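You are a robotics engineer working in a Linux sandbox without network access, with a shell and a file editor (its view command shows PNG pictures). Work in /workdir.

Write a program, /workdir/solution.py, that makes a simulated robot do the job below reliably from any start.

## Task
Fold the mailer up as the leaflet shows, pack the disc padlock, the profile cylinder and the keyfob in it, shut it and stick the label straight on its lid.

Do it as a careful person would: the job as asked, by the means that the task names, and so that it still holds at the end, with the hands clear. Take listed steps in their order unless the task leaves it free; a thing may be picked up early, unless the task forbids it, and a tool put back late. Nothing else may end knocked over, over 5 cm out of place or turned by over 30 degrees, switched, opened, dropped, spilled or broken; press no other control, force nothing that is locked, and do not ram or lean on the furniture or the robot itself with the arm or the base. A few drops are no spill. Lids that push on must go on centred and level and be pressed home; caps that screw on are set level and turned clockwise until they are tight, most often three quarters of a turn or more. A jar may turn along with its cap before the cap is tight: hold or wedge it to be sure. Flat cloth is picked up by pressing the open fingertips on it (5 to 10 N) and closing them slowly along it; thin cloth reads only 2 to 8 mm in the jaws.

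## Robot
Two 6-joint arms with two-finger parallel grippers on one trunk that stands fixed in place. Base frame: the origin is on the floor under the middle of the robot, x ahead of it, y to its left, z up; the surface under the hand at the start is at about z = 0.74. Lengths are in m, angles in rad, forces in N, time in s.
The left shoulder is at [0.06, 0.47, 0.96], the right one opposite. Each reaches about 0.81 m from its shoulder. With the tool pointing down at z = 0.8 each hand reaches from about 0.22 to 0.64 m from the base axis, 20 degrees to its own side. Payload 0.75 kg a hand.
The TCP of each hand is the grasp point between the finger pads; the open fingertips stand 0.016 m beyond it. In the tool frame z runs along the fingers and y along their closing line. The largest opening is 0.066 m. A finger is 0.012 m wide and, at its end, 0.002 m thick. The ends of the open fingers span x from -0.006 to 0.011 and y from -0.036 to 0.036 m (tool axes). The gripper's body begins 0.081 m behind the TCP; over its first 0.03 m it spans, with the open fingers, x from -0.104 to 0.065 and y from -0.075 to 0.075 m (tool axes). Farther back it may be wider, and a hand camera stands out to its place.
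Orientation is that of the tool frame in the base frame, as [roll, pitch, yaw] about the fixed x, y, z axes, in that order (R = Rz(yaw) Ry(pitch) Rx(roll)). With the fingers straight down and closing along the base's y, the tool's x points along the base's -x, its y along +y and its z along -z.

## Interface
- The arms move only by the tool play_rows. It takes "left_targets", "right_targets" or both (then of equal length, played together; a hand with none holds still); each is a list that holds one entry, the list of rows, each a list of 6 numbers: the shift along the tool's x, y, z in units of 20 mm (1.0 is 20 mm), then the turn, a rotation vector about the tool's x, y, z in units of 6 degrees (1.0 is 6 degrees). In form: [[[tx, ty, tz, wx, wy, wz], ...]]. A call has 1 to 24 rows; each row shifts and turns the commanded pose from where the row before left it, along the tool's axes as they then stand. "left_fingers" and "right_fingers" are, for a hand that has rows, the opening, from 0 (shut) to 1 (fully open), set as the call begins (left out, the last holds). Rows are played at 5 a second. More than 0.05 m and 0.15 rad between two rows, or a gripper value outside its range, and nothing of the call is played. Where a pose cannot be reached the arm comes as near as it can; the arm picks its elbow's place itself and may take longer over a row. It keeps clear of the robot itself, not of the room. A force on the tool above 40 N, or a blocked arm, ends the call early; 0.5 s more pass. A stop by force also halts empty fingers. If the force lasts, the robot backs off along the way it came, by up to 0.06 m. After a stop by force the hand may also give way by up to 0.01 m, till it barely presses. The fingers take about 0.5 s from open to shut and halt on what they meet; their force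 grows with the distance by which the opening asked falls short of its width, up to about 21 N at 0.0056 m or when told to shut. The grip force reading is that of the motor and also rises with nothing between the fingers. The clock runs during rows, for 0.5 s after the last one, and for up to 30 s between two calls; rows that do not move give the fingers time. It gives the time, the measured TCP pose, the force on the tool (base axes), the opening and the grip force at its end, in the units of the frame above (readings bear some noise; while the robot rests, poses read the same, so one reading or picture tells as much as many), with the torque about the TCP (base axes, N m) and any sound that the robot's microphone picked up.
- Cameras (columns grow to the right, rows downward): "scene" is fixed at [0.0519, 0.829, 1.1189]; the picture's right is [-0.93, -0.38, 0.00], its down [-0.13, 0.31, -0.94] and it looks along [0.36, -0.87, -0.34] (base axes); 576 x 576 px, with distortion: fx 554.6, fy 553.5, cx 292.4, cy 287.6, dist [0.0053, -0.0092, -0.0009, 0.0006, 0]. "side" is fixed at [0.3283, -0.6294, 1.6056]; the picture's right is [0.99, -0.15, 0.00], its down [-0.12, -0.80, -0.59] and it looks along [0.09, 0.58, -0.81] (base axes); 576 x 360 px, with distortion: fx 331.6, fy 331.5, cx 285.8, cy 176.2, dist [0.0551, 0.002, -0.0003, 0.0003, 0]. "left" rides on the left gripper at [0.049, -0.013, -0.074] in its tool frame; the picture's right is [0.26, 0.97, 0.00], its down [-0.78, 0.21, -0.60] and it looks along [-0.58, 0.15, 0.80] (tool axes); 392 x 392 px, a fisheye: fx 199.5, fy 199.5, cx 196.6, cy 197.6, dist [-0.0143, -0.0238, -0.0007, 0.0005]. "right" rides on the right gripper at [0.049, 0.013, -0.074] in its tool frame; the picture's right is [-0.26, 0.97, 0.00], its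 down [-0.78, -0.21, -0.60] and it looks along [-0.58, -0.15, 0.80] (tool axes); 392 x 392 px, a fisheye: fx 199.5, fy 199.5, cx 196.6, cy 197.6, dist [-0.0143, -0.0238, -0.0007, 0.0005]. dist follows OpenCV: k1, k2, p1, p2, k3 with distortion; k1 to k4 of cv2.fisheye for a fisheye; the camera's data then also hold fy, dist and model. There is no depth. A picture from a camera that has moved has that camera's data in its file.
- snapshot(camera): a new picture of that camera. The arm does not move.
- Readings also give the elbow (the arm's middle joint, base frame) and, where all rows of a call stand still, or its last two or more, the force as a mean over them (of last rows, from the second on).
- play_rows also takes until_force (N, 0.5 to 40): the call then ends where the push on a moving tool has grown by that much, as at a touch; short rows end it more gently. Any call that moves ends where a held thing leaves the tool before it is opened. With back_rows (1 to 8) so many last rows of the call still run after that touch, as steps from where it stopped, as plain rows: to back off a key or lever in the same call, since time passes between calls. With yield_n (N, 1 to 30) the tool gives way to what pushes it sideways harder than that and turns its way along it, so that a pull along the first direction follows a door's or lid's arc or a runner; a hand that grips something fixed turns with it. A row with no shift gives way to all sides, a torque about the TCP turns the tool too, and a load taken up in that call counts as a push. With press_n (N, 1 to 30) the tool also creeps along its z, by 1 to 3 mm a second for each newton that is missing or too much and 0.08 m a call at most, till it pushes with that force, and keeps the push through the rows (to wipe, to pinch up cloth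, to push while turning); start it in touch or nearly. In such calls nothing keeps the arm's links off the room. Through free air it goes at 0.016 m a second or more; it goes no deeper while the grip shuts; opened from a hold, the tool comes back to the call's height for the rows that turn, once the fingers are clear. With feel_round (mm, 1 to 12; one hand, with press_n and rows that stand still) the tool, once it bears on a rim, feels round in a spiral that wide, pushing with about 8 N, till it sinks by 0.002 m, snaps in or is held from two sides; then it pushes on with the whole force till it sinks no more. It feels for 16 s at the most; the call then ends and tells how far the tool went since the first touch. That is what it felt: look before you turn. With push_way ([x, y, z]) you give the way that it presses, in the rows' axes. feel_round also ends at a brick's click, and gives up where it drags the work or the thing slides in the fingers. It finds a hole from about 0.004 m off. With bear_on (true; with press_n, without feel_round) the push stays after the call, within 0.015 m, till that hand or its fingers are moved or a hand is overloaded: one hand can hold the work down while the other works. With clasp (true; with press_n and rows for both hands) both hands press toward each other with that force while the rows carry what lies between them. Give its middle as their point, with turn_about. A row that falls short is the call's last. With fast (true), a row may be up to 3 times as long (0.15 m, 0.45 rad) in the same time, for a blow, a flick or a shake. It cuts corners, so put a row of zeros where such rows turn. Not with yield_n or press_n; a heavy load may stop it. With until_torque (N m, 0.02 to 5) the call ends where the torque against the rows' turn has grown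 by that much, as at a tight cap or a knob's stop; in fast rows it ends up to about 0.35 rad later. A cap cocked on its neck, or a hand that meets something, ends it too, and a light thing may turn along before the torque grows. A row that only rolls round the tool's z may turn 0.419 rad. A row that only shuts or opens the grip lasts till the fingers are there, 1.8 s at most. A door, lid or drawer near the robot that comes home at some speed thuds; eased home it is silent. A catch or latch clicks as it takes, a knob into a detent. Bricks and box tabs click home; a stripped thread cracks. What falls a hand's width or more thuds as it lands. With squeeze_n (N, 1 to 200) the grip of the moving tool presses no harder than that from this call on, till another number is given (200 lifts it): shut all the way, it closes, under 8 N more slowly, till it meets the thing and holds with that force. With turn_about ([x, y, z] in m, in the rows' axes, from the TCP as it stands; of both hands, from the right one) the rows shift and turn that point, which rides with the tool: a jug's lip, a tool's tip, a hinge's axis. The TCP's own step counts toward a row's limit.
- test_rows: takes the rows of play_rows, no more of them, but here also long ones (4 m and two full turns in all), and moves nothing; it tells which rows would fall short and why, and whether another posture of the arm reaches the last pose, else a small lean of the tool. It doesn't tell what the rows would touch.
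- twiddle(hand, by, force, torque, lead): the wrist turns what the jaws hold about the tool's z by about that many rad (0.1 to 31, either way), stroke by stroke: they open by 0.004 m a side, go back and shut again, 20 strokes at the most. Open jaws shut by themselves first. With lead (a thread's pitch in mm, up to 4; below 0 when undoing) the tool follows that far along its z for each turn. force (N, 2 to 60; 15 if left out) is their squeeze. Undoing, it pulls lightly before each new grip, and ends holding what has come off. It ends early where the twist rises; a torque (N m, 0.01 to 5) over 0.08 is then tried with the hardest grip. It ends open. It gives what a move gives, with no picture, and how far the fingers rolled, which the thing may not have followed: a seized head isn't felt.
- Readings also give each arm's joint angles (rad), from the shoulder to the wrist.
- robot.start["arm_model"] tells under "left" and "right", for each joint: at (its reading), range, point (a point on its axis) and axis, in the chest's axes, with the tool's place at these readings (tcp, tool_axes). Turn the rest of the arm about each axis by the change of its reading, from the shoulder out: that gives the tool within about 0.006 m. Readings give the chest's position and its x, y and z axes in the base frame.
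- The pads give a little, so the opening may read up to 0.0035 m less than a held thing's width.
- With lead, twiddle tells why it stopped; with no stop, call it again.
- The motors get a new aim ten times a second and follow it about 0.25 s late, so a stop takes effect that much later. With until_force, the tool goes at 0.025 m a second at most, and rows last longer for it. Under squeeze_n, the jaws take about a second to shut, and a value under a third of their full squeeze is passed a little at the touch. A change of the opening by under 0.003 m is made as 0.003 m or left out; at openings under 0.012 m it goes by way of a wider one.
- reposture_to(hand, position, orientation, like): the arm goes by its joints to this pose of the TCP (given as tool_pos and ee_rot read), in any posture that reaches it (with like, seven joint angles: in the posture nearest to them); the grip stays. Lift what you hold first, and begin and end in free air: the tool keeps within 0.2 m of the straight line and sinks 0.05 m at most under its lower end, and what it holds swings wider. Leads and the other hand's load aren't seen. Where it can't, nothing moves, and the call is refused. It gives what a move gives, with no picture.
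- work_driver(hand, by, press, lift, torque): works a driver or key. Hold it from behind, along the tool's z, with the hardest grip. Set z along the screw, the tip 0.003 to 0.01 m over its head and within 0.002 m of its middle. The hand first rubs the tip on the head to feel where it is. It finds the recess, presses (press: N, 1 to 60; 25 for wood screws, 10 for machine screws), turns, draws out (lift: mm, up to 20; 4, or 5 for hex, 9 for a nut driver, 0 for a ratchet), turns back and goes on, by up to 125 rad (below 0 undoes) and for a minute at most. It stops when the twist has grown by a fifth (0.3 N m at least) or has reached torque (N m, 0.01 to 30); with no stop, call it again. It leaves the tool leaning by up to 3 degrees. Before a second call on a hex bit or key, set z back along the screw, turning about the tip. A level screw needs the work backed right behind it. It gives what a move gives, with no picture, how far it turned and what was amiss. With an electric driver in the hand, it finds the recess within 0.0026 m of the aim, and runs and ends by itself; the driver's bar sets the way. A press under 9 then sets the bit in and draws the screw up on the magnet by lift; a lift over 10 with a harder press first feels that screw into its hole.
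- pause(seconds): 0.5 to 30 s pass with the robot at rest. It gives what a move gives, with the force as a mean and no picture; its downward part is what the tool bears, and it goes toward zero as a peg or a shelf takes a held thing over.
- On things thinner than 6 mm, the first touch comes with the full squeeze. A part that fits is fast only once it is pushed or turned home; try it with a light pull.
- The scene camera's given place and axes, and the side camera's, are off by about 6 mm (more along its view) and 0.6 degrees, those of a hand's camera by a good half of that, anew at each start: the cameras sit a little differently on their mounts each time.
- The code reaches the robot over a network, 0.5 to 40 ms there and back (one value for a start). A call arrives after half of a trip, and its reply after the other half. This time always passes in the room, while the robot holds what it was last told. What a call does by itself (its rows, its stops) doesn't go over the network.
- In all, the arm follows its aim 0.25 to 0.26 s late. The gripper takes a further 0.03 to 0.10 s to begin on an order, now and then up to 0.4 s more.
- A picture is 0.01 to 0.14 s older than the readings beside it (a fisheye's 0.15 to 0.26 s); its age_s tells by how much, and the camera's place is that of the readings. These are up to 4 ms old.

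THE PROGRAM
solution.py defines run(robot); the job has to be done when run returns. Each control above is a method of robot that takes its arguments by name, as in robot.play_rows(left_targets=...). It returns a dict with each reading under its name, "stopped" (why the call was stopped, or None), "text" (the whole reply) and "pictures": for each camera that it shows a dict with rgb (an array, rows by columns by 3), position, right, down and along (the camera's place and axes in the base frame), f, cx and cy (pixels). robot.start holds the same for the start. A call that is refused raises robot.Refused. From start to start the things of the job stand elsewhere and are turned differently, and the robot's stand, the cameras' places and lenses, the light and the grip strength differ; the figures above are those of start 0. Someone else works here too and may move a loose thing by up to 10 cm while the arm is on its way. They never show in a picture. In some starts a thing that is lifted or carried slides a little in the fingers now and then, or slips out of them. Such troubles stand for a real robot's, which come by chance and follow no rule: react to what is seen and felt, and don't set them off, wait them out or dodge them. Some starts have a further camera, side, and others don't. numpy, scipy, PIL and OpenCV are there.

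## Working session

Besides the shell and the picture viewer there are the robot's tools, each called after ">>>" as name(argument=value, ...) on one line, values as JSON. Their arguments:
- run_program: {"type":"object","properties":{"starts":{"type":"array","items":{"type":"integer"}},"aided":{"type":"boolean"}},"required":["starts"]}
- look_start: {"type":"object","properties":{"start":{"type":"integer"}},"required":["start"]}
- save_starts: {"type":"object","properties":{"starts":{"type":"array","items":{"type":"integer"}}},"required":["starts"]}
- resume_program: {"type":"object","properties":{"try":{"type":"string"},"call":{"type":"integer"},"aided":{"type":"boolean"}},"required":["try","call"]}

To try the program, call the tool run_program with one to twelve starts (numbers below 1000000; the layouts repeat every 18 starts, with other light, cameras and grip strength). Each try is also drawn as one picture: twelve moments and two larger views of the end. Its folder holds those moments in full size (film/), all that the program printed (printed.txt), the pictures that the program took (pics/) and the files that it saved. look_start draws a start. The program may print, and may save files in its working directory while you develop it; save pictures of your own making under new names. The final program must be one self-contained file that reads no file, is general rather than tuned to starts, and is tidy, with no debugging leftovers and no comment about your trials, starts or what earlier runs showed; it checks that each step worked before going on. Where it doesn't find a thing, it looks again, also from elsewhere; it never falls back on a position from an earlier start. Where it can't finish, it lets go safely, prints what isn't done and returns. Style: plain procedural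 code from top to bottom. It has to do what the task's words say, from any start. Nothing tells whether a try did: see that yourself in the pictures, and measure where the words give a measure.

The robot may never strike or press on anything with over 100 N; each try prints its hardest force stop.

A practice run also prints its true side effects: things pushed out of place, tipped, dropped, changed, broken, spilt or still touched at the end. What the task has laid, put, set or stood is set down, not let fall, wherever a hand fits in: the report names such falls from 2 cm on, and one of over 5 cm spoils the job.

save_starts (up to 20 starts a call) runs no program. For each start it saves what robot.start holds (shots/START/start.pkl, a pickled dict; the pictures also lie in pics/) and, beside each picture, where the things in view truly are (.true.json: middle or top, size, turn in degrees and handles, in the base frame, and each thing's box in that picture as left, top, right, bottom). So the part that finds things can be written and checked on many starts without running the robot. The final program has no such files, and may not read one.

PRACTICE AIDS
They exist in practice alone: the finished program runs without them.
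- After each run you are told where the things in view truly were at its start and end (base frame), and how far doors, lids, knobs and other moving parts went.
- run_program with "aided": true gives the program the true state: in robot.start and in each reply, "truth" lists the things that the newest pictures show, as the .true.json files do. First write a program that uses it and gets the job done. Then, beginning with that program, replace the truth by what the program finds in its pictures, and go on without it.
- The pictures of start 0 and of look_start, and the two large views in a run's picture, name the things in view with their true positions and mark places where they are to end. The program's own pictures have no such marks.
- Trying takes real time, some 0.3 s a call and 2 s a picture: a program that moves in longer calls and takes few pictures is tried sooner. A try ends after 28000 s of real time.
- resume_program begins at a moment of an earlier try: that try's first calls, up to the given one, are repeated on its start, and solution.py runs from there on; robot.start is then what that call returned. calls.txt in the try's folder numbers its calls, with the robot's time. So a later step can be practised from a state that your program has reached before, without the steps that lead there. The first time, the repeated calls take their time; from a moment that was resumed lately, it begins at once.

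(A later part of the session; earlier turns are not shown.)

```bash
cd /workdir/src; wc -l *.py | tail -40; cat mk.sh rs.sh
```

```text
   74 a_geo.py
   78 b_model.py
  220 c_arm.py
  335 d_see.py
  186 e_act.py
  246 f_fold.py
   42 fake.py
  196 g_items.py
   98 h_shut.py
  132 i_label.py
   59 j_main.py
   39 x16.py
   16 x17.py
    1 x18.py
    6 x19.py
   18 x20.py
  166 z_dbg.py
 1912 total
#!/bin/bash
cd /workdir/src; cat a_geo.py b_model.py c_arm.py d_see.py z_dbg.py e_act.py f_fold.py g_items.py h_shut.py i_label.py j_main.py "$@" > ../solution.py
#!/bin/bash
# rs.sh RUN TAG [xN.py] : build a program that resumes from a checkpoint
cd /workdir/src; d=$(ls -d ../runs/$1*|head -1); ./mk.sh $3
echo "CK = '$(base64 -w0 $d/ck_$2.pkl)'; FIRST = '$2'" >> ../solution.py
python3 -c "import pickle;print('try','$(basename $d)','call',pickle.load(open('$d/ck_$2.pkl','rb'))[0])"
```

```bash
cd /workdir/src; cat a_geo.py b_model.py c_arm.py
```

```text
import numpy as np
import cv2
from scipy.spatial.transform import Rotation

HANDS = ('left', 'right')
SIDE = {'left': 1, 'right': -1}
OTHER = {'left': 'right', 'right': 'left'}
TABLE = 0.74
CARD = 0.003
MM = 0.001
UP = np.array([0.0, 0.0, 1.0])
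S = {}


# ---------------------------------------------------------------- geometry

def turn(vector):
    return cv2.Rodrigues(np.asarray(vector, float))[0]


def rot(axis, degrees):
    return turn(np.radians(degrees) * np.eye(3)['xyz'.index(axis)])


def rotvec(R):
    return Rotation.from_matrix(R).as_rotvec()


def pose(p, R=np.eye(3)):
    T = np.eye(4)
    T[:3, :3], T[:3, 3] = R, p
    return T


def inv(T):
    return pose(-T[:3, :3].T @ T[:3, 3], T[:3, :3].T)


def apply(T, points):
    return np.asarray(points) @ T[:3, :3].T + T[:3, 3]


def gap(A, B):
    """Shift and turn from pose A to pose B, in base axes."""
    return np.r_[B[:3, 3] - A[:3, 3], rotvec(B[:3, :3] @ A[:3, :3].T)]


def nudge(T, step):
    step = np.r_[step, np.zeros(6 - len(step))]
    return pose(T[:3, 3] + step[:3], turn(step[3:]) @ T[:3, :3])


def blend(A, B, t):
    return nudge(A, t * gap(A, B))


def unit(v):
    return v / (np.linalg.norm(v, axis=-1, keepdims=True) + 1e-12)


def nearest_rotation(M):
    u, _, v = np.linalg.svd(M)
    return u @ v


def inside(polygon, points):
    hit = np.zeros(points.shape[:-1], bool)
    x, y = points[..., 0], points[..., 1]
    for a, b in zip(polygon, np.roll(polygon, -1, 0)):
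        if a[1] != b[1]:
            hit ^= ((a[1] > y) != (b[1] > y)) & (x < a[0] + (y - a[1]) * (b[0] - a[0]) / (b[1] - a[1]))
    return hit


# ---------------------------------------------------------------- the mailer
# Its frame lies under the middle of the base, x towards the lid, y to the left. Outlines are in mm on the flat blank.

def mirror_x(points):
    return [(-x, y) for x, y in points[::-1]]


def mirror_y(points):
    return [(x, -y) for x, y in points[::-1]]


def make_panels():
    """name: (parent, point on the crease, axis of the crease, outline)"""
    ear = [(65, 100), (127, 100), (124.4, 133.8), (110.7, 158.4), (68.5, 158.4), (65, 155)]
    wing = [(131.5, 92), (243, 92), (222, 150.6), (183, 150.6), (165.5, 139.7), (149, 126), (137.3, 110.5)]
    tuck = [(309.6, 70), (306.3, 78.3), (300.5, 84.7), (290, 88), (248.3, 88)]
    front = [(-61.5, 100), (-128.5, 100), (-128.5, 12), (-120, 8)]
    panels = {
        'base': (None, (0, 0), (0, 0), [(-61.5, -103.2), (61.5, -103.2), (61.5, 103.2), (-61.5, 103.2)]),
        'back': ('base', (61.5, 0), (0, -1), [(61.5, -100), (128.6, -100), (128.6, 100), (61.5, 100)]),
        'front': ('base', (-61.5, 0), (0, 1), front + [(-117.5, 0)] + mirror_y(front)),
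        'lid': ('back', (128.6, 0), (0, -1), [(128.6, -92), (248.3, -92), (248.3, 92), (128.6, 92)]),
        'tuck': ('lid', (248.3, 0), (0, -1), tuck + mirror_y(tuck)),
    }
    for side, s in SIDE.items():
        for name, parent, y, outline in (
                ('outer wall', 'base', 103.2, [(-62.6, 103.2), (62.6, 103.2), (62.6, 172), (-62.6, 172)]),
                ('wall top', side + ' outer wall', 170.2, [(-58.4, 170.2), (58.4, 170.2), (58.4, 177), (-58.4, 177)]),
                ('inner wall', side + ' wall top', 177, [(-58.4, 177), (58.4, 177), (55.4, 243), (-55.4, 243)]),
                ('back ear', 'back', 100, ear), ('front ear', 'front', 100, mirror_x(ear)), ('wing', 'lid', 92, wing)):
            panels[side + ' ' + name] = (parent, (0, s * y), (s, 0), outline if s > 0 else mirror_y(outline))
    return {n: (parent, np.r_[point, 0] * MM, np.r_[axis, 0.0], np.array(outline) * MM)
            for n, (parent, point, axis, outline) in panels.items()}


PANELS = make_panels()
NAMES = list(PANELS)
SLOTS = np.array([(x, y) for x in (-32.3, 32.3) for y in (-97.5, 97.5)]) * MM

# What is estimated: per arm six joint offsets and a shift of its foot, the mailer's x, y and yaw, and its fold angles.
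OFFSETS = {'left': slice(0, 6), 'right': slice(9, 15)}
FOOT = {'left': slice(6, 9), 'right': slice(15, 18)}
PLACE = slice(18, 21)
FOLD = {name: 21 + i for i, name in enumerate(NAMES)}


def box():
    x, y, yaw = S['x'][PLACE]
    return pose([x, y, TABLE], turn(yaw * UP))


def angle(name):
    return float(np.degrees(S['x'][FOLD[name]]))


def panel_frames(changed={}):
    """For each panel, the pose that takes points of the flat blank's middle plane to the base frame."""
    frames = {}
    for name, (parent, point, axis, _) in PANELS.items():
        R = turn(np.radians(changed.get(name, angle(name))) * axis)
        frames[name] = frames[parent] @ pose(point - R @ point, R) if parent else box() @ pose(UP * CARD / 2)
    return frames


def believe(index, value, spread):
    S['x'][index] = value
    S['P'][index, :] = S['P'][:, index] = 0
    S['P'][index, index] = np.diag(np.square(spread)) if np.ndim(spread) else spread ** 2


def expect(name, degrees, spread):
    believe(FOLD[name], np.radians(degrees), np.radians(spread))


def may_have_slid(distance):
    S['P'][PLACE, PLACE] += np.diag([distance, distance, distance / 0.12]) ** 2


# ---------------------------------------------------------------- the arms
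# The joints are soft, so each command is set ahead of the aim by what friction, weight and a wanted push take up.

USED = [0, 1, 3, 4, 5, 6]
RUB = np.array([2.4, 3.0, 3.0, 2.3, 3.8, 3.0]) / 1000
RUB_PER_LOAD = np.array([0, 1.25, 1.1, 2.5, 0, 0]) / 1000
SAG = np.array([0, 2.05, 2.0, 9.2, 4.5, 5.0]) / 1000
STIFFNESS = np.array([43, 265, 227, 78, 37, 10.4])
DOWN = np.diag([-1.0, 1.0, -1.0])
TIP = np.array([4, 0, 16]) * MM
OPENING = 0.066
NO_FORCE = np.zeros(3)


def learn_arm(model):
    shoulder_height = UP * S['now']['chest position'][2]
    return {'at': np.array(model['at'])[USED], 'range': np.array(model['range'])[USED],
            'point': np.array(model['point'])[USED] + shoulder_height, 'axis': unit(np.array(model['axis'])[USED]),
            'tool': pose(model['tcp'] + shoulder_height, nearest_rotation(np.array(model['tool_axes']).T))}


def forward(hand, q):
    """Tool pose, its Jacobian and the joints' places."""
    arm, T, points, axes = S['arm'][hand], np.eye(4), [], []
    for point, axis, change in zip(arm['point'], arm['axis'], q - arm['at']):
        points.append(apply(T, point))
        axes.append(T[:3, :3] @ axis)
        R = turn(axis * change)
        T = T @ pose(point - R @ point, R)
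    T, points, axes = T @ arm['tool'], np.array(points), np.array(axes)
    return T, np.r_[np.cross(axes, T[:3, 3] - points).T, axes.T], points


def inverse(hand, T, q):
    """Joint angles near q for the pose T, and by how much they miss it."""
    limits = S['arm'][hand]['range']
    for _ in range(40):
        A, J, _ = forward(hand, q)
        miss = gap(A, T)
        if np.abs(miss).max() < 2e-5:
            break
        step = np.linalg.solve(J.T @ J + 1e-5 * np.eye(6), J.T @ miss)
        q = np.clip(q + step * min(1, 0.4 / np.abs(step).max()), limits[:, 0], limits[:, 1])
    return q, np.linalg.norm(miss[:3]) + 0.1 * np.linalg.norm(miss[3:])


def weight_torques(hand, q):
    T, J, points = forward(hand, q)
    torques = np.zeros(6)
    for centre, count, weight in ((points[2], 2, 7.85), (points[4], 4, 6.87), (apply(T, [-0.01, 0, -0.1]), 6, 8.83)):
        torques[:count] += weight * np.cross(J[3:, :count].T, centre - points[:count]) @ UP * -1
    return torques


def reading(hand):
    return pose(S['now'][hand + '_tool_pos'], Rotation.from_euler('xyz', S['now'][hand + '_ee_rot']).as_matrix())


def read_joints(hand):
    return inverse(hand, reading(hand), np.array(S['now'][hand + '_joint angles'])[USED])[0]


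def width(hand):
    return S['now'][hand + '_gripper_width']


def true_pose(hand, q):
    return nudge(forward(hand, q + S['x'][OFFSETS[hand]])[0], S['x'][FOOT[hand]])


def true_joints(hand, T, q):
    offsets = S['x'][OFFSETS[hand]]
    q, miss = inverse(hand, nudge(T, -S['x'][FOOT[hand]]), q + offsets)
    return q - offsets, miss


def where(hand):
    return true_pose(hand, read_joints(hand))


def aim(hand):
    return true_pose(hand, S['q'][hand])


def take_over(hand, commanded):
    """Go on from where the hand stands, with its command at this pose."""
    q = S['q'][hand] = read_joints(hand)
    torques = weight_torques(hand, q)
    lead = inverse(hand, commanded, q)[0] + SAG * torques - q
    S['commanded'][hand], S['force'][hand] = commanded, NO_FORCE
    S['way'][hand] = np.clip(lead / (RUB + RUB_PER_LOAD * abs(torques)), -1, 1)


def repose(hand, q):
    """Go to a posture by the joints; False where the robot stopped short."""
    T = forward(hand, q)[0]
    trace('repose', hand, q) #dbg
    S['now'] = S['robot'].reposture_to(hand=hand, position=T[:3, 3].tolist(), like=np.insert(q, 2, 0).tolist(),
                                       orientation=Rotation.from_matrix(T[:3, :3]).as_euler('xyz').tolist())
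    trace('played') #dbg
    take_over(hand, reading(hand) if S['now']['stopped'] else T)
    return not S['now']['stopped']


def posture(hand, T, bend=1):
    """Joint angles for a pose, with the wrist bent down (1) or up (-1)."""
    found = []
    for twist in (-2, 0, 2):
        for roll in (-2, 0, 2):
            q, miss = true_joints(hand, T, np.array([0.6, 0.5, 1.7, twist, 0.8 * bend, roll]))
            found.append((round(miss, 3), q[4] * bend < 0, tuple(q)))
    return np.array(min(found)[2])


def column(hand, q):
    """Postures that lead from this one up, till the hand is clear of the standing lid; drawn in where the arm is too short."""
    T, _, points = forward(hand, q)
    rise, postures, inward = max(0, 1.29 - points[4][2]), [q], unit((points[1] - points[4]) * [1, 1, 0])
    for height in np.linspace(0, rise, int(rise / 0.13) + 2)[1:]:
        for distance in np.arange(0, 0.2, 0.02):
            q, miss = inverse(hand, nudge(T, UP * height + inward * distance), postures[-1])
            if miss < 0.001 and q[2] > 0.5:
                postures.append(q)
                break
    return postures


def withdraw(hand):
    for q in column(hand, S['q'][hand])[1:]:
        repose(hand, q)


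def travel(hand, T, bend=1):
    """Go to a pose in free air by the joints; longer ways lead up, across and down."""
    postures = column(hand, posture(hand, T, bend))
    if abs(postures[0] - S['q'][hand]).max() < 0.3 and repose(hand, postures[0]):
        return
    for _ in range(2):
        withdraw(hand)
        if all(repose(hand, q) for q in postures[::-1]):
            return
    raise RuntimeError('the way of the %s arm is blocked' % hand)


def stand_by(hand):
    travel(hand, pose([0.36, SIDE[hand] * 0.3, 1.0], DOWN))


def subdivide(paths, step, turn_step):
    """Cut the hands' paths of (pose, force) into equally many steps."""
    count = max(len(path) for path in paths.values())
    paths = {hand: path + path[-1:] * (count - len(path)) for hand, path in paths.items()}
    fine = {hand: [] for hand in paths}
    for k in range(1, count):
        pairs = {hand: (*path[k - 1], *path[k]) for hand, path in paths.items()}
        changes = [np.r_[gap(A, B), g - f].reshape(3, 3) for A, f, B, g in pairs.values()]
        n = max(1, int(np.ceil((np.linalg.norm(changes, axis=2) / [step, turn_step, 2.5]).max())))
        for hand, (A, f, B, g) in pairs.items():
            fine[hand] += [(blend(A, B, t), f + t * (g - f)) for t in np.arange(1, n + 1) / n]
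    return fine


def row(A, B):
    D = inv(A) @ B
    return np.r_[D[:3, 3] / 0.02, np.degrees(rotvec(D[:3, :3])) / 6].tolist()


def command_for(hand, T, force):
    """The next command on the hand's way, for it to be at T and push with that force at its fingertips."""
    q, miss = true_joints(hand, T, S['q'][hand])
    trace('reach', hand, T, q, miss) #dbg
    torques, J = weight_torques(hand, q), forward(hand, q + S['x'][OFFSETS[hand]])[1]
    S['way'][hand] = np.clip(S['way'][hand] + (q - S['q'][hand]) / 0.001, -1, 1)
    S['q'][hand], S['force'][hand] = q, force
    push = J.T @ np.r_[force, np.cross(T[:3, :3] @ TIP, force)] / STIFFNESS
    return forward(hand, q + S['way'][hand] * (RUB + RUB_PER_LOAD * abs(torques)) - SAG * torques + push)[0]


def go(paths, fingers={}, step=0.03, rest=0, **options):
    """Move the hands along their paths of true poses, or of (pose, force); False where the robot stopped short."""
    paths = {hand: [(aim(hand), S['force'][hand])] + [point if isinstance(point, tuple) else (point, NO_FORCE)
                                                      for point in (path if isinstance(path, list) else [path])]
             for hand, path in paths.items()}
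    commands = {hand: [(T, NO_FORCE) for T in [S['commanded'][hand]] + [command_for(hand, *point) for point in path]]
                for hand, path in subdivide(paths, step, 0.11).items()}
    commands = {hand: [S['commanded'][hand]] + [T for T, _ in path + path[-1:] * rest]
                for hand, path in subdivide(commands, 0.049, 0.148).items()}
    for first in range(0, len(next(iter(commands.values()))) - 1, 24):
        arguments = dict(options)
        for hand, path in commands.items():
            part = path[first:first + 25]
            arguments[hand + '_targets'] = [[row(A, B) for A, B in zip(part, part[1:])]]
            S['commanded'][hand] = part[-1]
            if hand in fingers:
                arguments[hand + '_fingers'] = float(np.clip(fingers[hand] / OPENING, 0, 1))
        S['now'] = S['robot'].play_rows(**arguments)
        S['clicks'] += S['now']['text'].count('click')
        trace('played') #dbg
        if S['now']['stopped'] or 'out of reach' in S['now']['text']:
            for hand in HANDS:
                take_over(hand, reading(hand))
            return False
    return True


def facing(hand, heading=0, back=0, out=0):
    """Fingers down, the camera looking to the lid (heading 0) or across the mailer (90), the wrist leant back and out."""
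    s = SIDE[hand]
    return box()[:3, :3] @ rot('x', -s * out) @ rot('y', -back) @ rot('z', -s * heading) @ DOWN


def spot(hand, x, y, z):
    """A point in mm in the mailer's frame, y counted towards that hand's side."""
    return apply(box(), np.array([x, SIDE[hand] * y, z]) * MM)


def placed(R, target, point=TIP):
    return pose(target - R @ point, R)
```

```bash
cd /workdir/src; cat d_see.py
```

```text
# ---------------------------------------------------------------- the hand cameras

def block(*layers):
    """Corners of a convex part from layers (z, x from, x to, y from, y to) in mm."""
    return np.array([(x, y, z) for z, x0, x1, y0, y1 in layers for x in (x0, x1) for y in (y0, y1)]) * MM


FINGER = [block((16, -1.5, 9.5, 0, 1), (-36, -20, 20, 5, 23)),
          block((-36, -20, 20, 5, 23), (-44, -24, 27.5, 6, 27), (-56, -28, 28.5, 7, 27), (-70, -24, 22, 7, 27))]
FINGER_EDGES = [((9.1, 0.37, 16), (15.6, 14.13, -16), -1, 16), ((6.6, 0, 16), (1.55, 0, 16), 1, 4),
                ((-2.6, 0.4, 11.5), (-21.25, 5.57, -40), 1, 16)]
PALM = [block((-66, -25, 35, -72, 72), (-95, -35, 38, -72, 72)), block((-88, -98, -62, -22, 22), (-130, -106, -66, -22, 22)),
        block((-110, -70, 0, -15, 15), (-130, -70, 0, -15, 15)), block((-68, 38, 60, -27, 27), (-92, 35, 65, -27, 27)),
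        block((-95, -24, 24, -24, 24), (-230, -24, 24, -24, 24))]


def finger_parts(opening):
    return [(part + [0, opening / 2, 0]) * [1, s, 1] for part in FINGER for s in (1, -1)]


def camera_pose(picture):
    return pose(picture['position'], nearest_rotation(np.stack([picture[k] for k in ('right', 'down', 'along')], 1)))


def pixels(picture, camera, points):
    Q = apply(inv(camera), points)
    radius, k = np.hypot(Q[..., 0], Q[..., 1]) + 1e-12, picture['dist']
    t = np.minimum(np.arctan2(radius, Q[..., 2]), 1.5)
    scale = t * (1 + k[0] * t ** 2 + k[1] * t ** 4 + k[2] * t ** 6 + k[3] * t ** 8) / radius
    return Q[..., :2] * scale[..., None] * [picture['f'], picture['fy']] + [picture['cx'], picture['cy']]


def sample(image, uv):
    flat = uv.reshape(1, -1, 2).astype(np.float32)
    parts = [cv2.remap(image, flat[:, i:i + 30000], None, cv2.INTER_LINEAR)[0] for i in range(0, flat.shape[1], 30000)]
    return np.concatenate(parts).reshape(uv.shape[:-1] + image.shape[2:])


def picture_of(hand):
    picture = dict(S['robot'].snapshot(camera=hand)['pictures'][hand])
    picture.update(hand=hand, q=read_joints(hand), opening=width(hand),
                   other=(read_joints(OTHER[hand]), width(OTHER[hand])))
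    S['mount'].setdefault(hand, inv(reading(hand)) @ camera_pose(picture))
    trace('picture', picture) #dbg
    return picture


def camera_of(picture):
    return true_pose(picture['hand'], picture['q']) @ S['mount'][picture['hand']]


def clear_view(picture):
    """Mask of the pixels that neither hand hides."""
    hand, mask = picture['hand'], np.zeros(picture['rgb'].shape[:2], np.uint8)
    cv2.circle(mask, (int(picture['cx']), int(picture['cy'])), 205, 1, -1)
    mask[352:] = 0
    other = inv(true_pose(hand, picture['q'])) @ true_pose(OTHER[hand], picture['other'][0])
    parts = finger_parts(picture['opening']) + [apply(other, part) for part in finger_parts(picture['other'][1]) + PALM]
    t = np.linspace(0, 1, 5)[:, None, None, None]
    for part in parts:
        uv = pixels(picture, S['mount'][hand], (part[:, None] * t + part[None] * (1 - t)).reshape(-1, 3))
        if (np.linalg.norm(uv - [picture['cx'], picture['cy']], axis=1) < 215).any():
            cv2.fillConvexPoly(mask, cv2.convexHull(uv.astype(np.int32)), 0)
    return cv2.erode(mask, np.ones((7, 7), np.uint8), borderValue=0)


def warmth_and_shade(picture):
    """Two images, each relative to the light nearby: red over blue, which is high on card, and brightness."""
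    image = cv2.GaussianBlur(picture['rgb'].astype(np.float32), (0, 0), 0.7)
    light = cv2.GaussianBlur(image.mean(2), (0, 0), 12) + 20
    return 150 * (image[..., 0] - 0.85 * image[..., 2]) / light, 150 * image.mean(2) / light


def find_edges(image, mask, uv, normals, reach, either_way=False):
    """How far along its normal each point has the image's best fall, and how strong that is."""
    steps = np.arange(-reach - 1.5, reach + 1.6, 0.5)
    line = uv[:, None] + steps[:, None] * normals[:, None]
    values = sample(image, line)
    fall, steps = (values[:, :-4] - values[:, 4:]) * sample(mask, line)[:, 2:-2], steps[2:-2]
    fall = abs(fall) if either_way else fall
    k = (fall * np.exp(-0.5 * (steps / reach) ** 2))[:, 1:-1].argmax(1) + 1
    before, best, after = (fall[np.arange(len(k)), k + i] for i in (-1, 0, 1))
    offsets = steps[k] + np.clip(0.25 * (after - before) / np.maximum(2 * best - before - after, 1e-3), -0.5, 0.5)
    return offsets, np.where(abs(offsets) < reach, best, 0)


def across(picture, camera, points, tangents):
    """Pixels of points on edges, the edges' normals there, and how a point's motion moves it along that normal."""
    uv = pixels(picture, camera, points)
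    slopes = np.stack([pixels(picture, camera, points + step * 1e-5) - uv for step in np.eye(3)], -1) / 1e-5
    along = np.einsum('nij,nj->ni', slopes, tangents)
    normals = unit(np.c_[along[:, 1], -along[:, 0]])
    return uv, normals, np.einsum('ni,nij->nj', normals, slopes)


def robust_step(J, offsets, prior, away, noise):
    """Least squares step that shrugs off stray edges; 'away' is how far the estimate already lies from the prior's mean."""
    step = np.zeros(J.shape[1])
    for scale in (4, 2, 1, 1):
        weights = 1 / (1 + ((offsets - J @ step) / (noise * scale)) ** 2) / (2 * noise) ** 2
        normal = (J.T * weights) @ J
        covariance = np.linalg.solve(np.eye(len(step)) + prior @ normal, prior)
        step = covariance @ (J.T @ (weights * (offsets + J @ away))) - away
    return step, covariance


def fit_mount(hand, pictures):
    """Find how the camera sits on the hand from the outline of its own fingers against the card."""
    given, shift = S['mount'][hand], np.zeros(6)
    for reach in (20, 12, 8, 5, 3, 2):
        camera, rows, offsets = nudge(given, shift), [], []
        for picture in pictures:
            image = cv2.GaussianBlur(-picture['rgb'][..., 0].astype(np.float32), (0, 0), 0.7)
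            for s in (1, -1):
                for a, b, sign, count in FINGER_EDGES:
                    a, b = ((np.array(p) * MM + [0, picture['opening'] / 2, 0]) * [1, s, 1] for p in (a, b))
                    points = np.linspace(a, b, count + 1)[1:]
                    uv, normals, slopes = across(picture, camera, points, np.tile(-s * sign * (b - a), (count, 1)))
                    found, strength = find_edges(image, np.ones(image.shape, np.uint8), uv, normals, reach)
                    rows.append(-np.c_[slopes, np.cross(points - camera[:3, 3], slopes)][strength > 35])
                    offsets.append(found[strength > 35])
        prior = np.diag([0.004] * 3 + [0.004] * 3) ** 2
        shift += robust_step(np.concatenate(rows), np.concatenate(offsets), prior, shift, max(0.25, reach / 8))[0]
    S['mount'][hand] = nudge(given, shift)


def make_rim():
    """Points along the panels' outlines and the slots: panel, place, outward normal, and whether it is a slot."""
    rim = []
    for i, name in enumerate(NAMES):
        outline = PANELS[name][3]
        for a, b in zip(outline, np.roll(outline, -1, 0)):
            count, along = max(1, int(np.linalg.norm(b - a) / 0.004)), unit(b - a)
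            rim += [np.r_[i, a + (b - a) * (k + 0.5) / count, along[1], -along[0], 0] for k in range(count)]
    for slot in SLOTS:
        for s in (1, -1):
            rim += [np.r_[0, slot + [x * MM, s * 0.0024], 0, -s, 1] for x in (-9, -4.5, 0, 4.5, 9)]
            rim += [np.r_[0, slot + [s * 0.0128, 0], -s, 0, 1]] * 2
    return np.array(rim)


RIM = make_rim()
WIDE = (25, 13, 8, 5, 3, 2)


def card_along(frames, eye, points, own):
    """How far from the eye, as a share of the way to each point, the first panel other than the point's own lies."""
    nearest = np.full(len(points), np.inf)
    for i, name in enumerate(NAMES):
        back = inv(frames[name])
        start, ends = apply(back, eye), apply(back, points)
        for face in (-CARD / 2, CARD / 2):
            share = (start[2] - face) / (start[2] - ends[:, 2] + 1e-12)
            hit = (share > 0) & (own != i) & inside(PANELS[name][3], start + share[:, None] * (ends - start))
            nearest[hit] = np.minimum(nearest[hit], share[hit])
    return nearest


def visible_edges(eye):
    """The mailer's edges as seen from the eye: panel, point, direction (card on its one side), and whether card lies behind."""
    frames, own, slot = panel_frames(), RIM[:, 0].astype(int), RIM[:, 5] > 0
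    T = np.array([frames[name] for name in NAMES])[own]
    points = T[:, :3, 3] + np.einsum('nij,nj->ni', T[:, :3, :2], RIM[:, 1:3])
    outward = np.einsum('nij,nj->ni', T[:, :3, :2], RIM[:, 3:5])
    near_face = T[:, :3, 2] * np.sign(((eye - points) * T[:, :3, 2]).sum(1))[:, None]
    far_edge = (((points - eye) * outward).sum(1) > 0) | slot
    tangents = np.cross(outward, near_face)
    points = points + near_face * np.where(far_edge, CARD / 2, -CARD / 2)[:, None]
    distance = np.linalg.norm(points - eye, axis=1)
    beside = unit(np.cross(eye - points, tangents))
    hidden = card_along(frames, eye, points, own) < 1 - 0.005 / distance
    behind = (np.minimum(*(card_along(frames, eye, points + beside * k, own) for k in (0.0012, 0.004))) - 1) * distance
    keep = ~hidden & (slot | (behind > 0.012))
    return own[keep], points[keep], tangents[keep], (np.isfinite(behind) & ~slot)[keep]


def fit_mailer(picture, reaches):
    """Correct the arm's, the mailer's and the folds' estimates by one picture; gives the share of the edges that fit."""
    hand, count = picture['hand'], len(S['x'])
    (warmth, shade), mask = warmth_and_shade(picture), clear_view(picture)
    start, wobble = S['x'].copy(), np.zeros(6)
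    prior = np.diag(np.r_[np.zeros(count), [0.0008] * 3, [0.003] * 3] ** 2)
    prior[:count, :count] = S['P']
    for reach in reaches:
        camera, frames = nudge(camera_of(picture), wobble), panel_frames()
        own, points, tangents, on_card = visible_edges(camera[:3, 3])
        uv, normals, slopes = across(picture, camera, points, tangents)
        offsets, strength = np.where(on_card, find_edges(shade, mask, uv, normals, reach, True), find_edges(warmth, mask, uv, normals, reach))
        seen = sample(mask, uv) > 0
        J = np.zeros((len(points), count + 6))
        J[:, count:] = -np.c_[slopes, np.cross(points - camera[:3, 3], slopes)]
        T, joint_motion, _ = forward(hand, picture['q'] + S['x'][OFFSETS[hand]])
        J[:, OFFSETS[hand]] = -np.c_[slopes, np.cross(points - T[:3, 3], slopes)] @ joint_motion
        J[:, FOOT[hand]] = -slopes
        J[:, PLACE] = np.c_[slopes[:, :2], np.cross(points - box()[:3, 3], slopes)[:, 2]]
        for i, name in enumerate(NAMES):
            while name != 'base':
                parent, point, axis, _ = PANELS[name]
                arms = points[own == i] - apply(frames[name], point)
                J[own == i, FOLD[name]] = np.cross(arms, slopes[own == i]) @ frames[name][:3, :3] @ axis
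                name = parent
        good = seen & (strength > np.where(on_card, 5, 9))
        step, covariance = robust_step(J[good], offsets[good], prior, np.r_[S['x'] - start, wobble], max(0.4, reach / 6))
        S['x'] += step[:count]
        wobble += step[count:]
    S['P'] = (covariance + covariance.T)[:count, :count] / 2
    fits = good & (abs(offsets - J @ step) < 1.2)
    trace('fit', picture, uv, seen, fits, on_card, mask, wobble) #dbg
    picture['fits'] = {name: fits[seen & (J[:, FOLD[name]] != 0)] for name in NAMES}
    return fits[seen & ~on_card].mean() if (seen & ~on_card).any() else 0.0


def square(half, step):
    ticks = np.arange(-round(half / step), round(half / step) + 1) * step
    return np.stack(np.meshgrid(ticks, ticks, indexing='ij'), -1)


def from_above(picture, points, z):
    """The picture's colours at these points of a level plane, and whether they are in sight."""
    uv = pixels(picture, camera_of(picture), np.dstack([points, np.full(points.shape[:2], z)]))
    return sample(picture['rgb'].astype(np.float32), uv), sample(clear_view(picture), uv) > 0


def covered(picture, outlines):
    """Mask, at half the picture's size, of what these flat outlines cover."""
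    camera, mask = camera_of(picture), np.zeros(np.array(picture['rgb'].shape[:2]) // 2, np.uint8)
    for outline in outlines:
        rim = np.linspace(outline, np.roll(outline, -1, 0), 8, endpoint=False, axis=1).reshape(-1, 3)
        cv2.fillPoly(mask, [np.int32((pixels(picture, camera, rim) - 0.5) * 8)], 1, shift=4)
    return mask


def silhouette(picture):
    return covered(picture, [PANELS[name][3] @ T[:3, :2].T + T[:3, 3] for name, T in panel_frames().items()])


def card_votes(picture):
    """For each pixel over the table: 1 where card is seen, -1 where something else is, 0 where it is out of sight."""
    logs = cv2.resize(np.log(picture['rgb'] + np.float32(10)), None, fx=0.5, fy=0.5, interpolation=cv2.INTER_AREA)
    warmth = logs[..., 0] - logs[..., 2]
    seen = covered(picture, [np.array([(0.05, -0.6, TABLE), (0.75, -0.6, TABLE), (0.75, 0.6, TABLE), (0.05, 0.6, TABLE)])])
    seen &= clear_view(picture)[::2, ::2]
    return np.where(warmth > np.percentile(warmth[seen > 0], 12) + 0.23, 1, -1) * seen


def search_mailer(pictures, turns):
    """Move the mailer's estimate to where its silhouette matches best, setting out from each of these turns."""
    votes, start, found = [card_votes(picture) for picture in pictures], S['x'][PLACE].copy(), []

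    def rated(place):
        S['x'][PLACE] = place
        return (sum((seen * silhouette(picture)).sum() for seen, picture in zip(votes, pictures)), *place)

    for degrees in turns:
        best = rated(start + [0, 0, np.radians(degrees)])
        for step in (0.032, 0.016, 0.008, 0.004):
            moves = np.r_[np.eye(3), -np.eye(3)] * [step, step, step * 5]
            while (better := max(rated(best[1:] + move) for move in moves))[0] > best[0]:
                best = better
        found.append(best)
    believe(PLACE, max(found)[1:], [0.02, 0.02, 0.08])


def still_picture(hand, T):
    go({hand: T}, {hand: OPENING}, rest=2)
    return picture_of(hand)


def fit_best(picture, reaches, least=0.5, name='base', choices=()):
    """Fit the mailer to the picture, trying these other folds where the panel isn't found; forget it where too little fits."""
    before, results = (S['x'], S['P']), []
    for changed in ({}, *choices):
        S['x'], S['P'] = (part.copy() for part in before)
        for panel, degrees in changed.items():
            expect(panel, degrees, 10)
        share = fit_mailer(picture, WIDE if changed else reaches)
        fits = picture['fits'][name]
        trace('share', picture['hand'], share, changed, fits) #dbg
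        results.append((share + (fits.sum() + 2) / (len(fits) + 5), share, picture['fits'], S['x'], S['P']))
        if not changed and share >= least and fits.sum() >= 0.55 * len(fits):
            break
    _, share, picture['fits'], *after = max(results, key=lambda result: result[0])
    S['x'], S['P'] = after if share >= least else before
    return share >= least


def look(hand, x=-25, y=200, z=110, name='base', choices=(), far=False):
    """Measure the mailer from beside it; where it isn't as it was left, search for it, and from higher up."""
    for index in FOLD.values():
        if S['P'][index, index] > 0:
            S['P'][index, index] += np.radians(3) ** 2
    may_have_slid(0.006)
    for attempt in range(3):
        T = placed(facing(hand, 90, -5, 0), spot(hand, x, y + 25 * attempt, z + 60 * attempt))
        travel(hand, T)
        picture = still_picture(hand, T)
        if attempt:
            search_mailer([picture], (-20, 0, 20))
        if fit_best(picture, WIDE if far or attempt else WIDE[1:], 0.65 - 0.1 * attempt, name, choices):
            return picture
    raise RuntimeError('the mailer is not seen in the shape it should have')


def calibrate():
    """Find the flat blank, and by its outline how the cameras sit and how far the arms' readings are off."""
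    for height, y in ((0.99, 0.17), (1.05, 0.22)):
        for hand in sorted(HANDS, key=lambda hand: SIDE[hand] * reading(hand)[1, 3]):
            repose(hand, posture(hand, pose([0.33, SIDE[hand] * y, height], DOWN)))
        S['x'][PLACE] = 0.3, 0, 0
        search_mailer([picture_of(hand) for hand in HANDS], range(-45, 46, 15))
        go({hand: pose([0.36, s * 0.3, 0.95], DOWN) for hand, s in SIDE.items()})
        if all([calibrate_arm(hand) for hand in HANDS]):
            return True
    return False


def calibrate_arm(hand):
    middle, s, pictures = box()[:3, 3], SIDE[hand], []
    middle[1] = s * max(s * middle[1], -0.07)
    for x, y, z, heading, out, opening in ((80, 50, 190, 0, 10, 66), (100, 100, 150, 90, 0, 66), (60, 130, 80, 90, 30, 33), (60, 160, 80, 0, 35, 66)):
        T = pose(middle + np.array([x, s * y, z]) * MM, box()[:3, :3].T @ facing(hand, heading, 0, out))
        go({hand: T}, {hand: opening * MM}, rest=2)
        pictures.append(picture_of(hand))
    go({hand: [nudge(T, UP * 0.05), pose([0.38, s * 0.25, 0.92], DOWN)]})
    fit_mount(hand, pictures)
    return sum(fit_best(picture, WIDE[1:] if k > 1 else (30, *WIDE)) for k, picture in enumerate(pictures)) >= 3


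def begin(robot):
    spread = np.r_[np.radians([1, 0.4, 0.4, 3, 2, 2.5]), 0.008, 0.004, 0.001]
    S.update(robot=robot, now=robot.start, q={}, commanded={}, way={}, force={}, mount={}, items={}, clicks=0,
             x=np.zeros(21 + len(NAMES)), P=np.diag(np.r_[spread, spread, np.zeros(3 + len(NAMES))] ** 2))
    S['arm'] = {hand: learn_arm(robot.start['arm_model'][hand]) for hand in HANDS}
    for hand in HANDS:
        take_over(hand, reading(hand))
```

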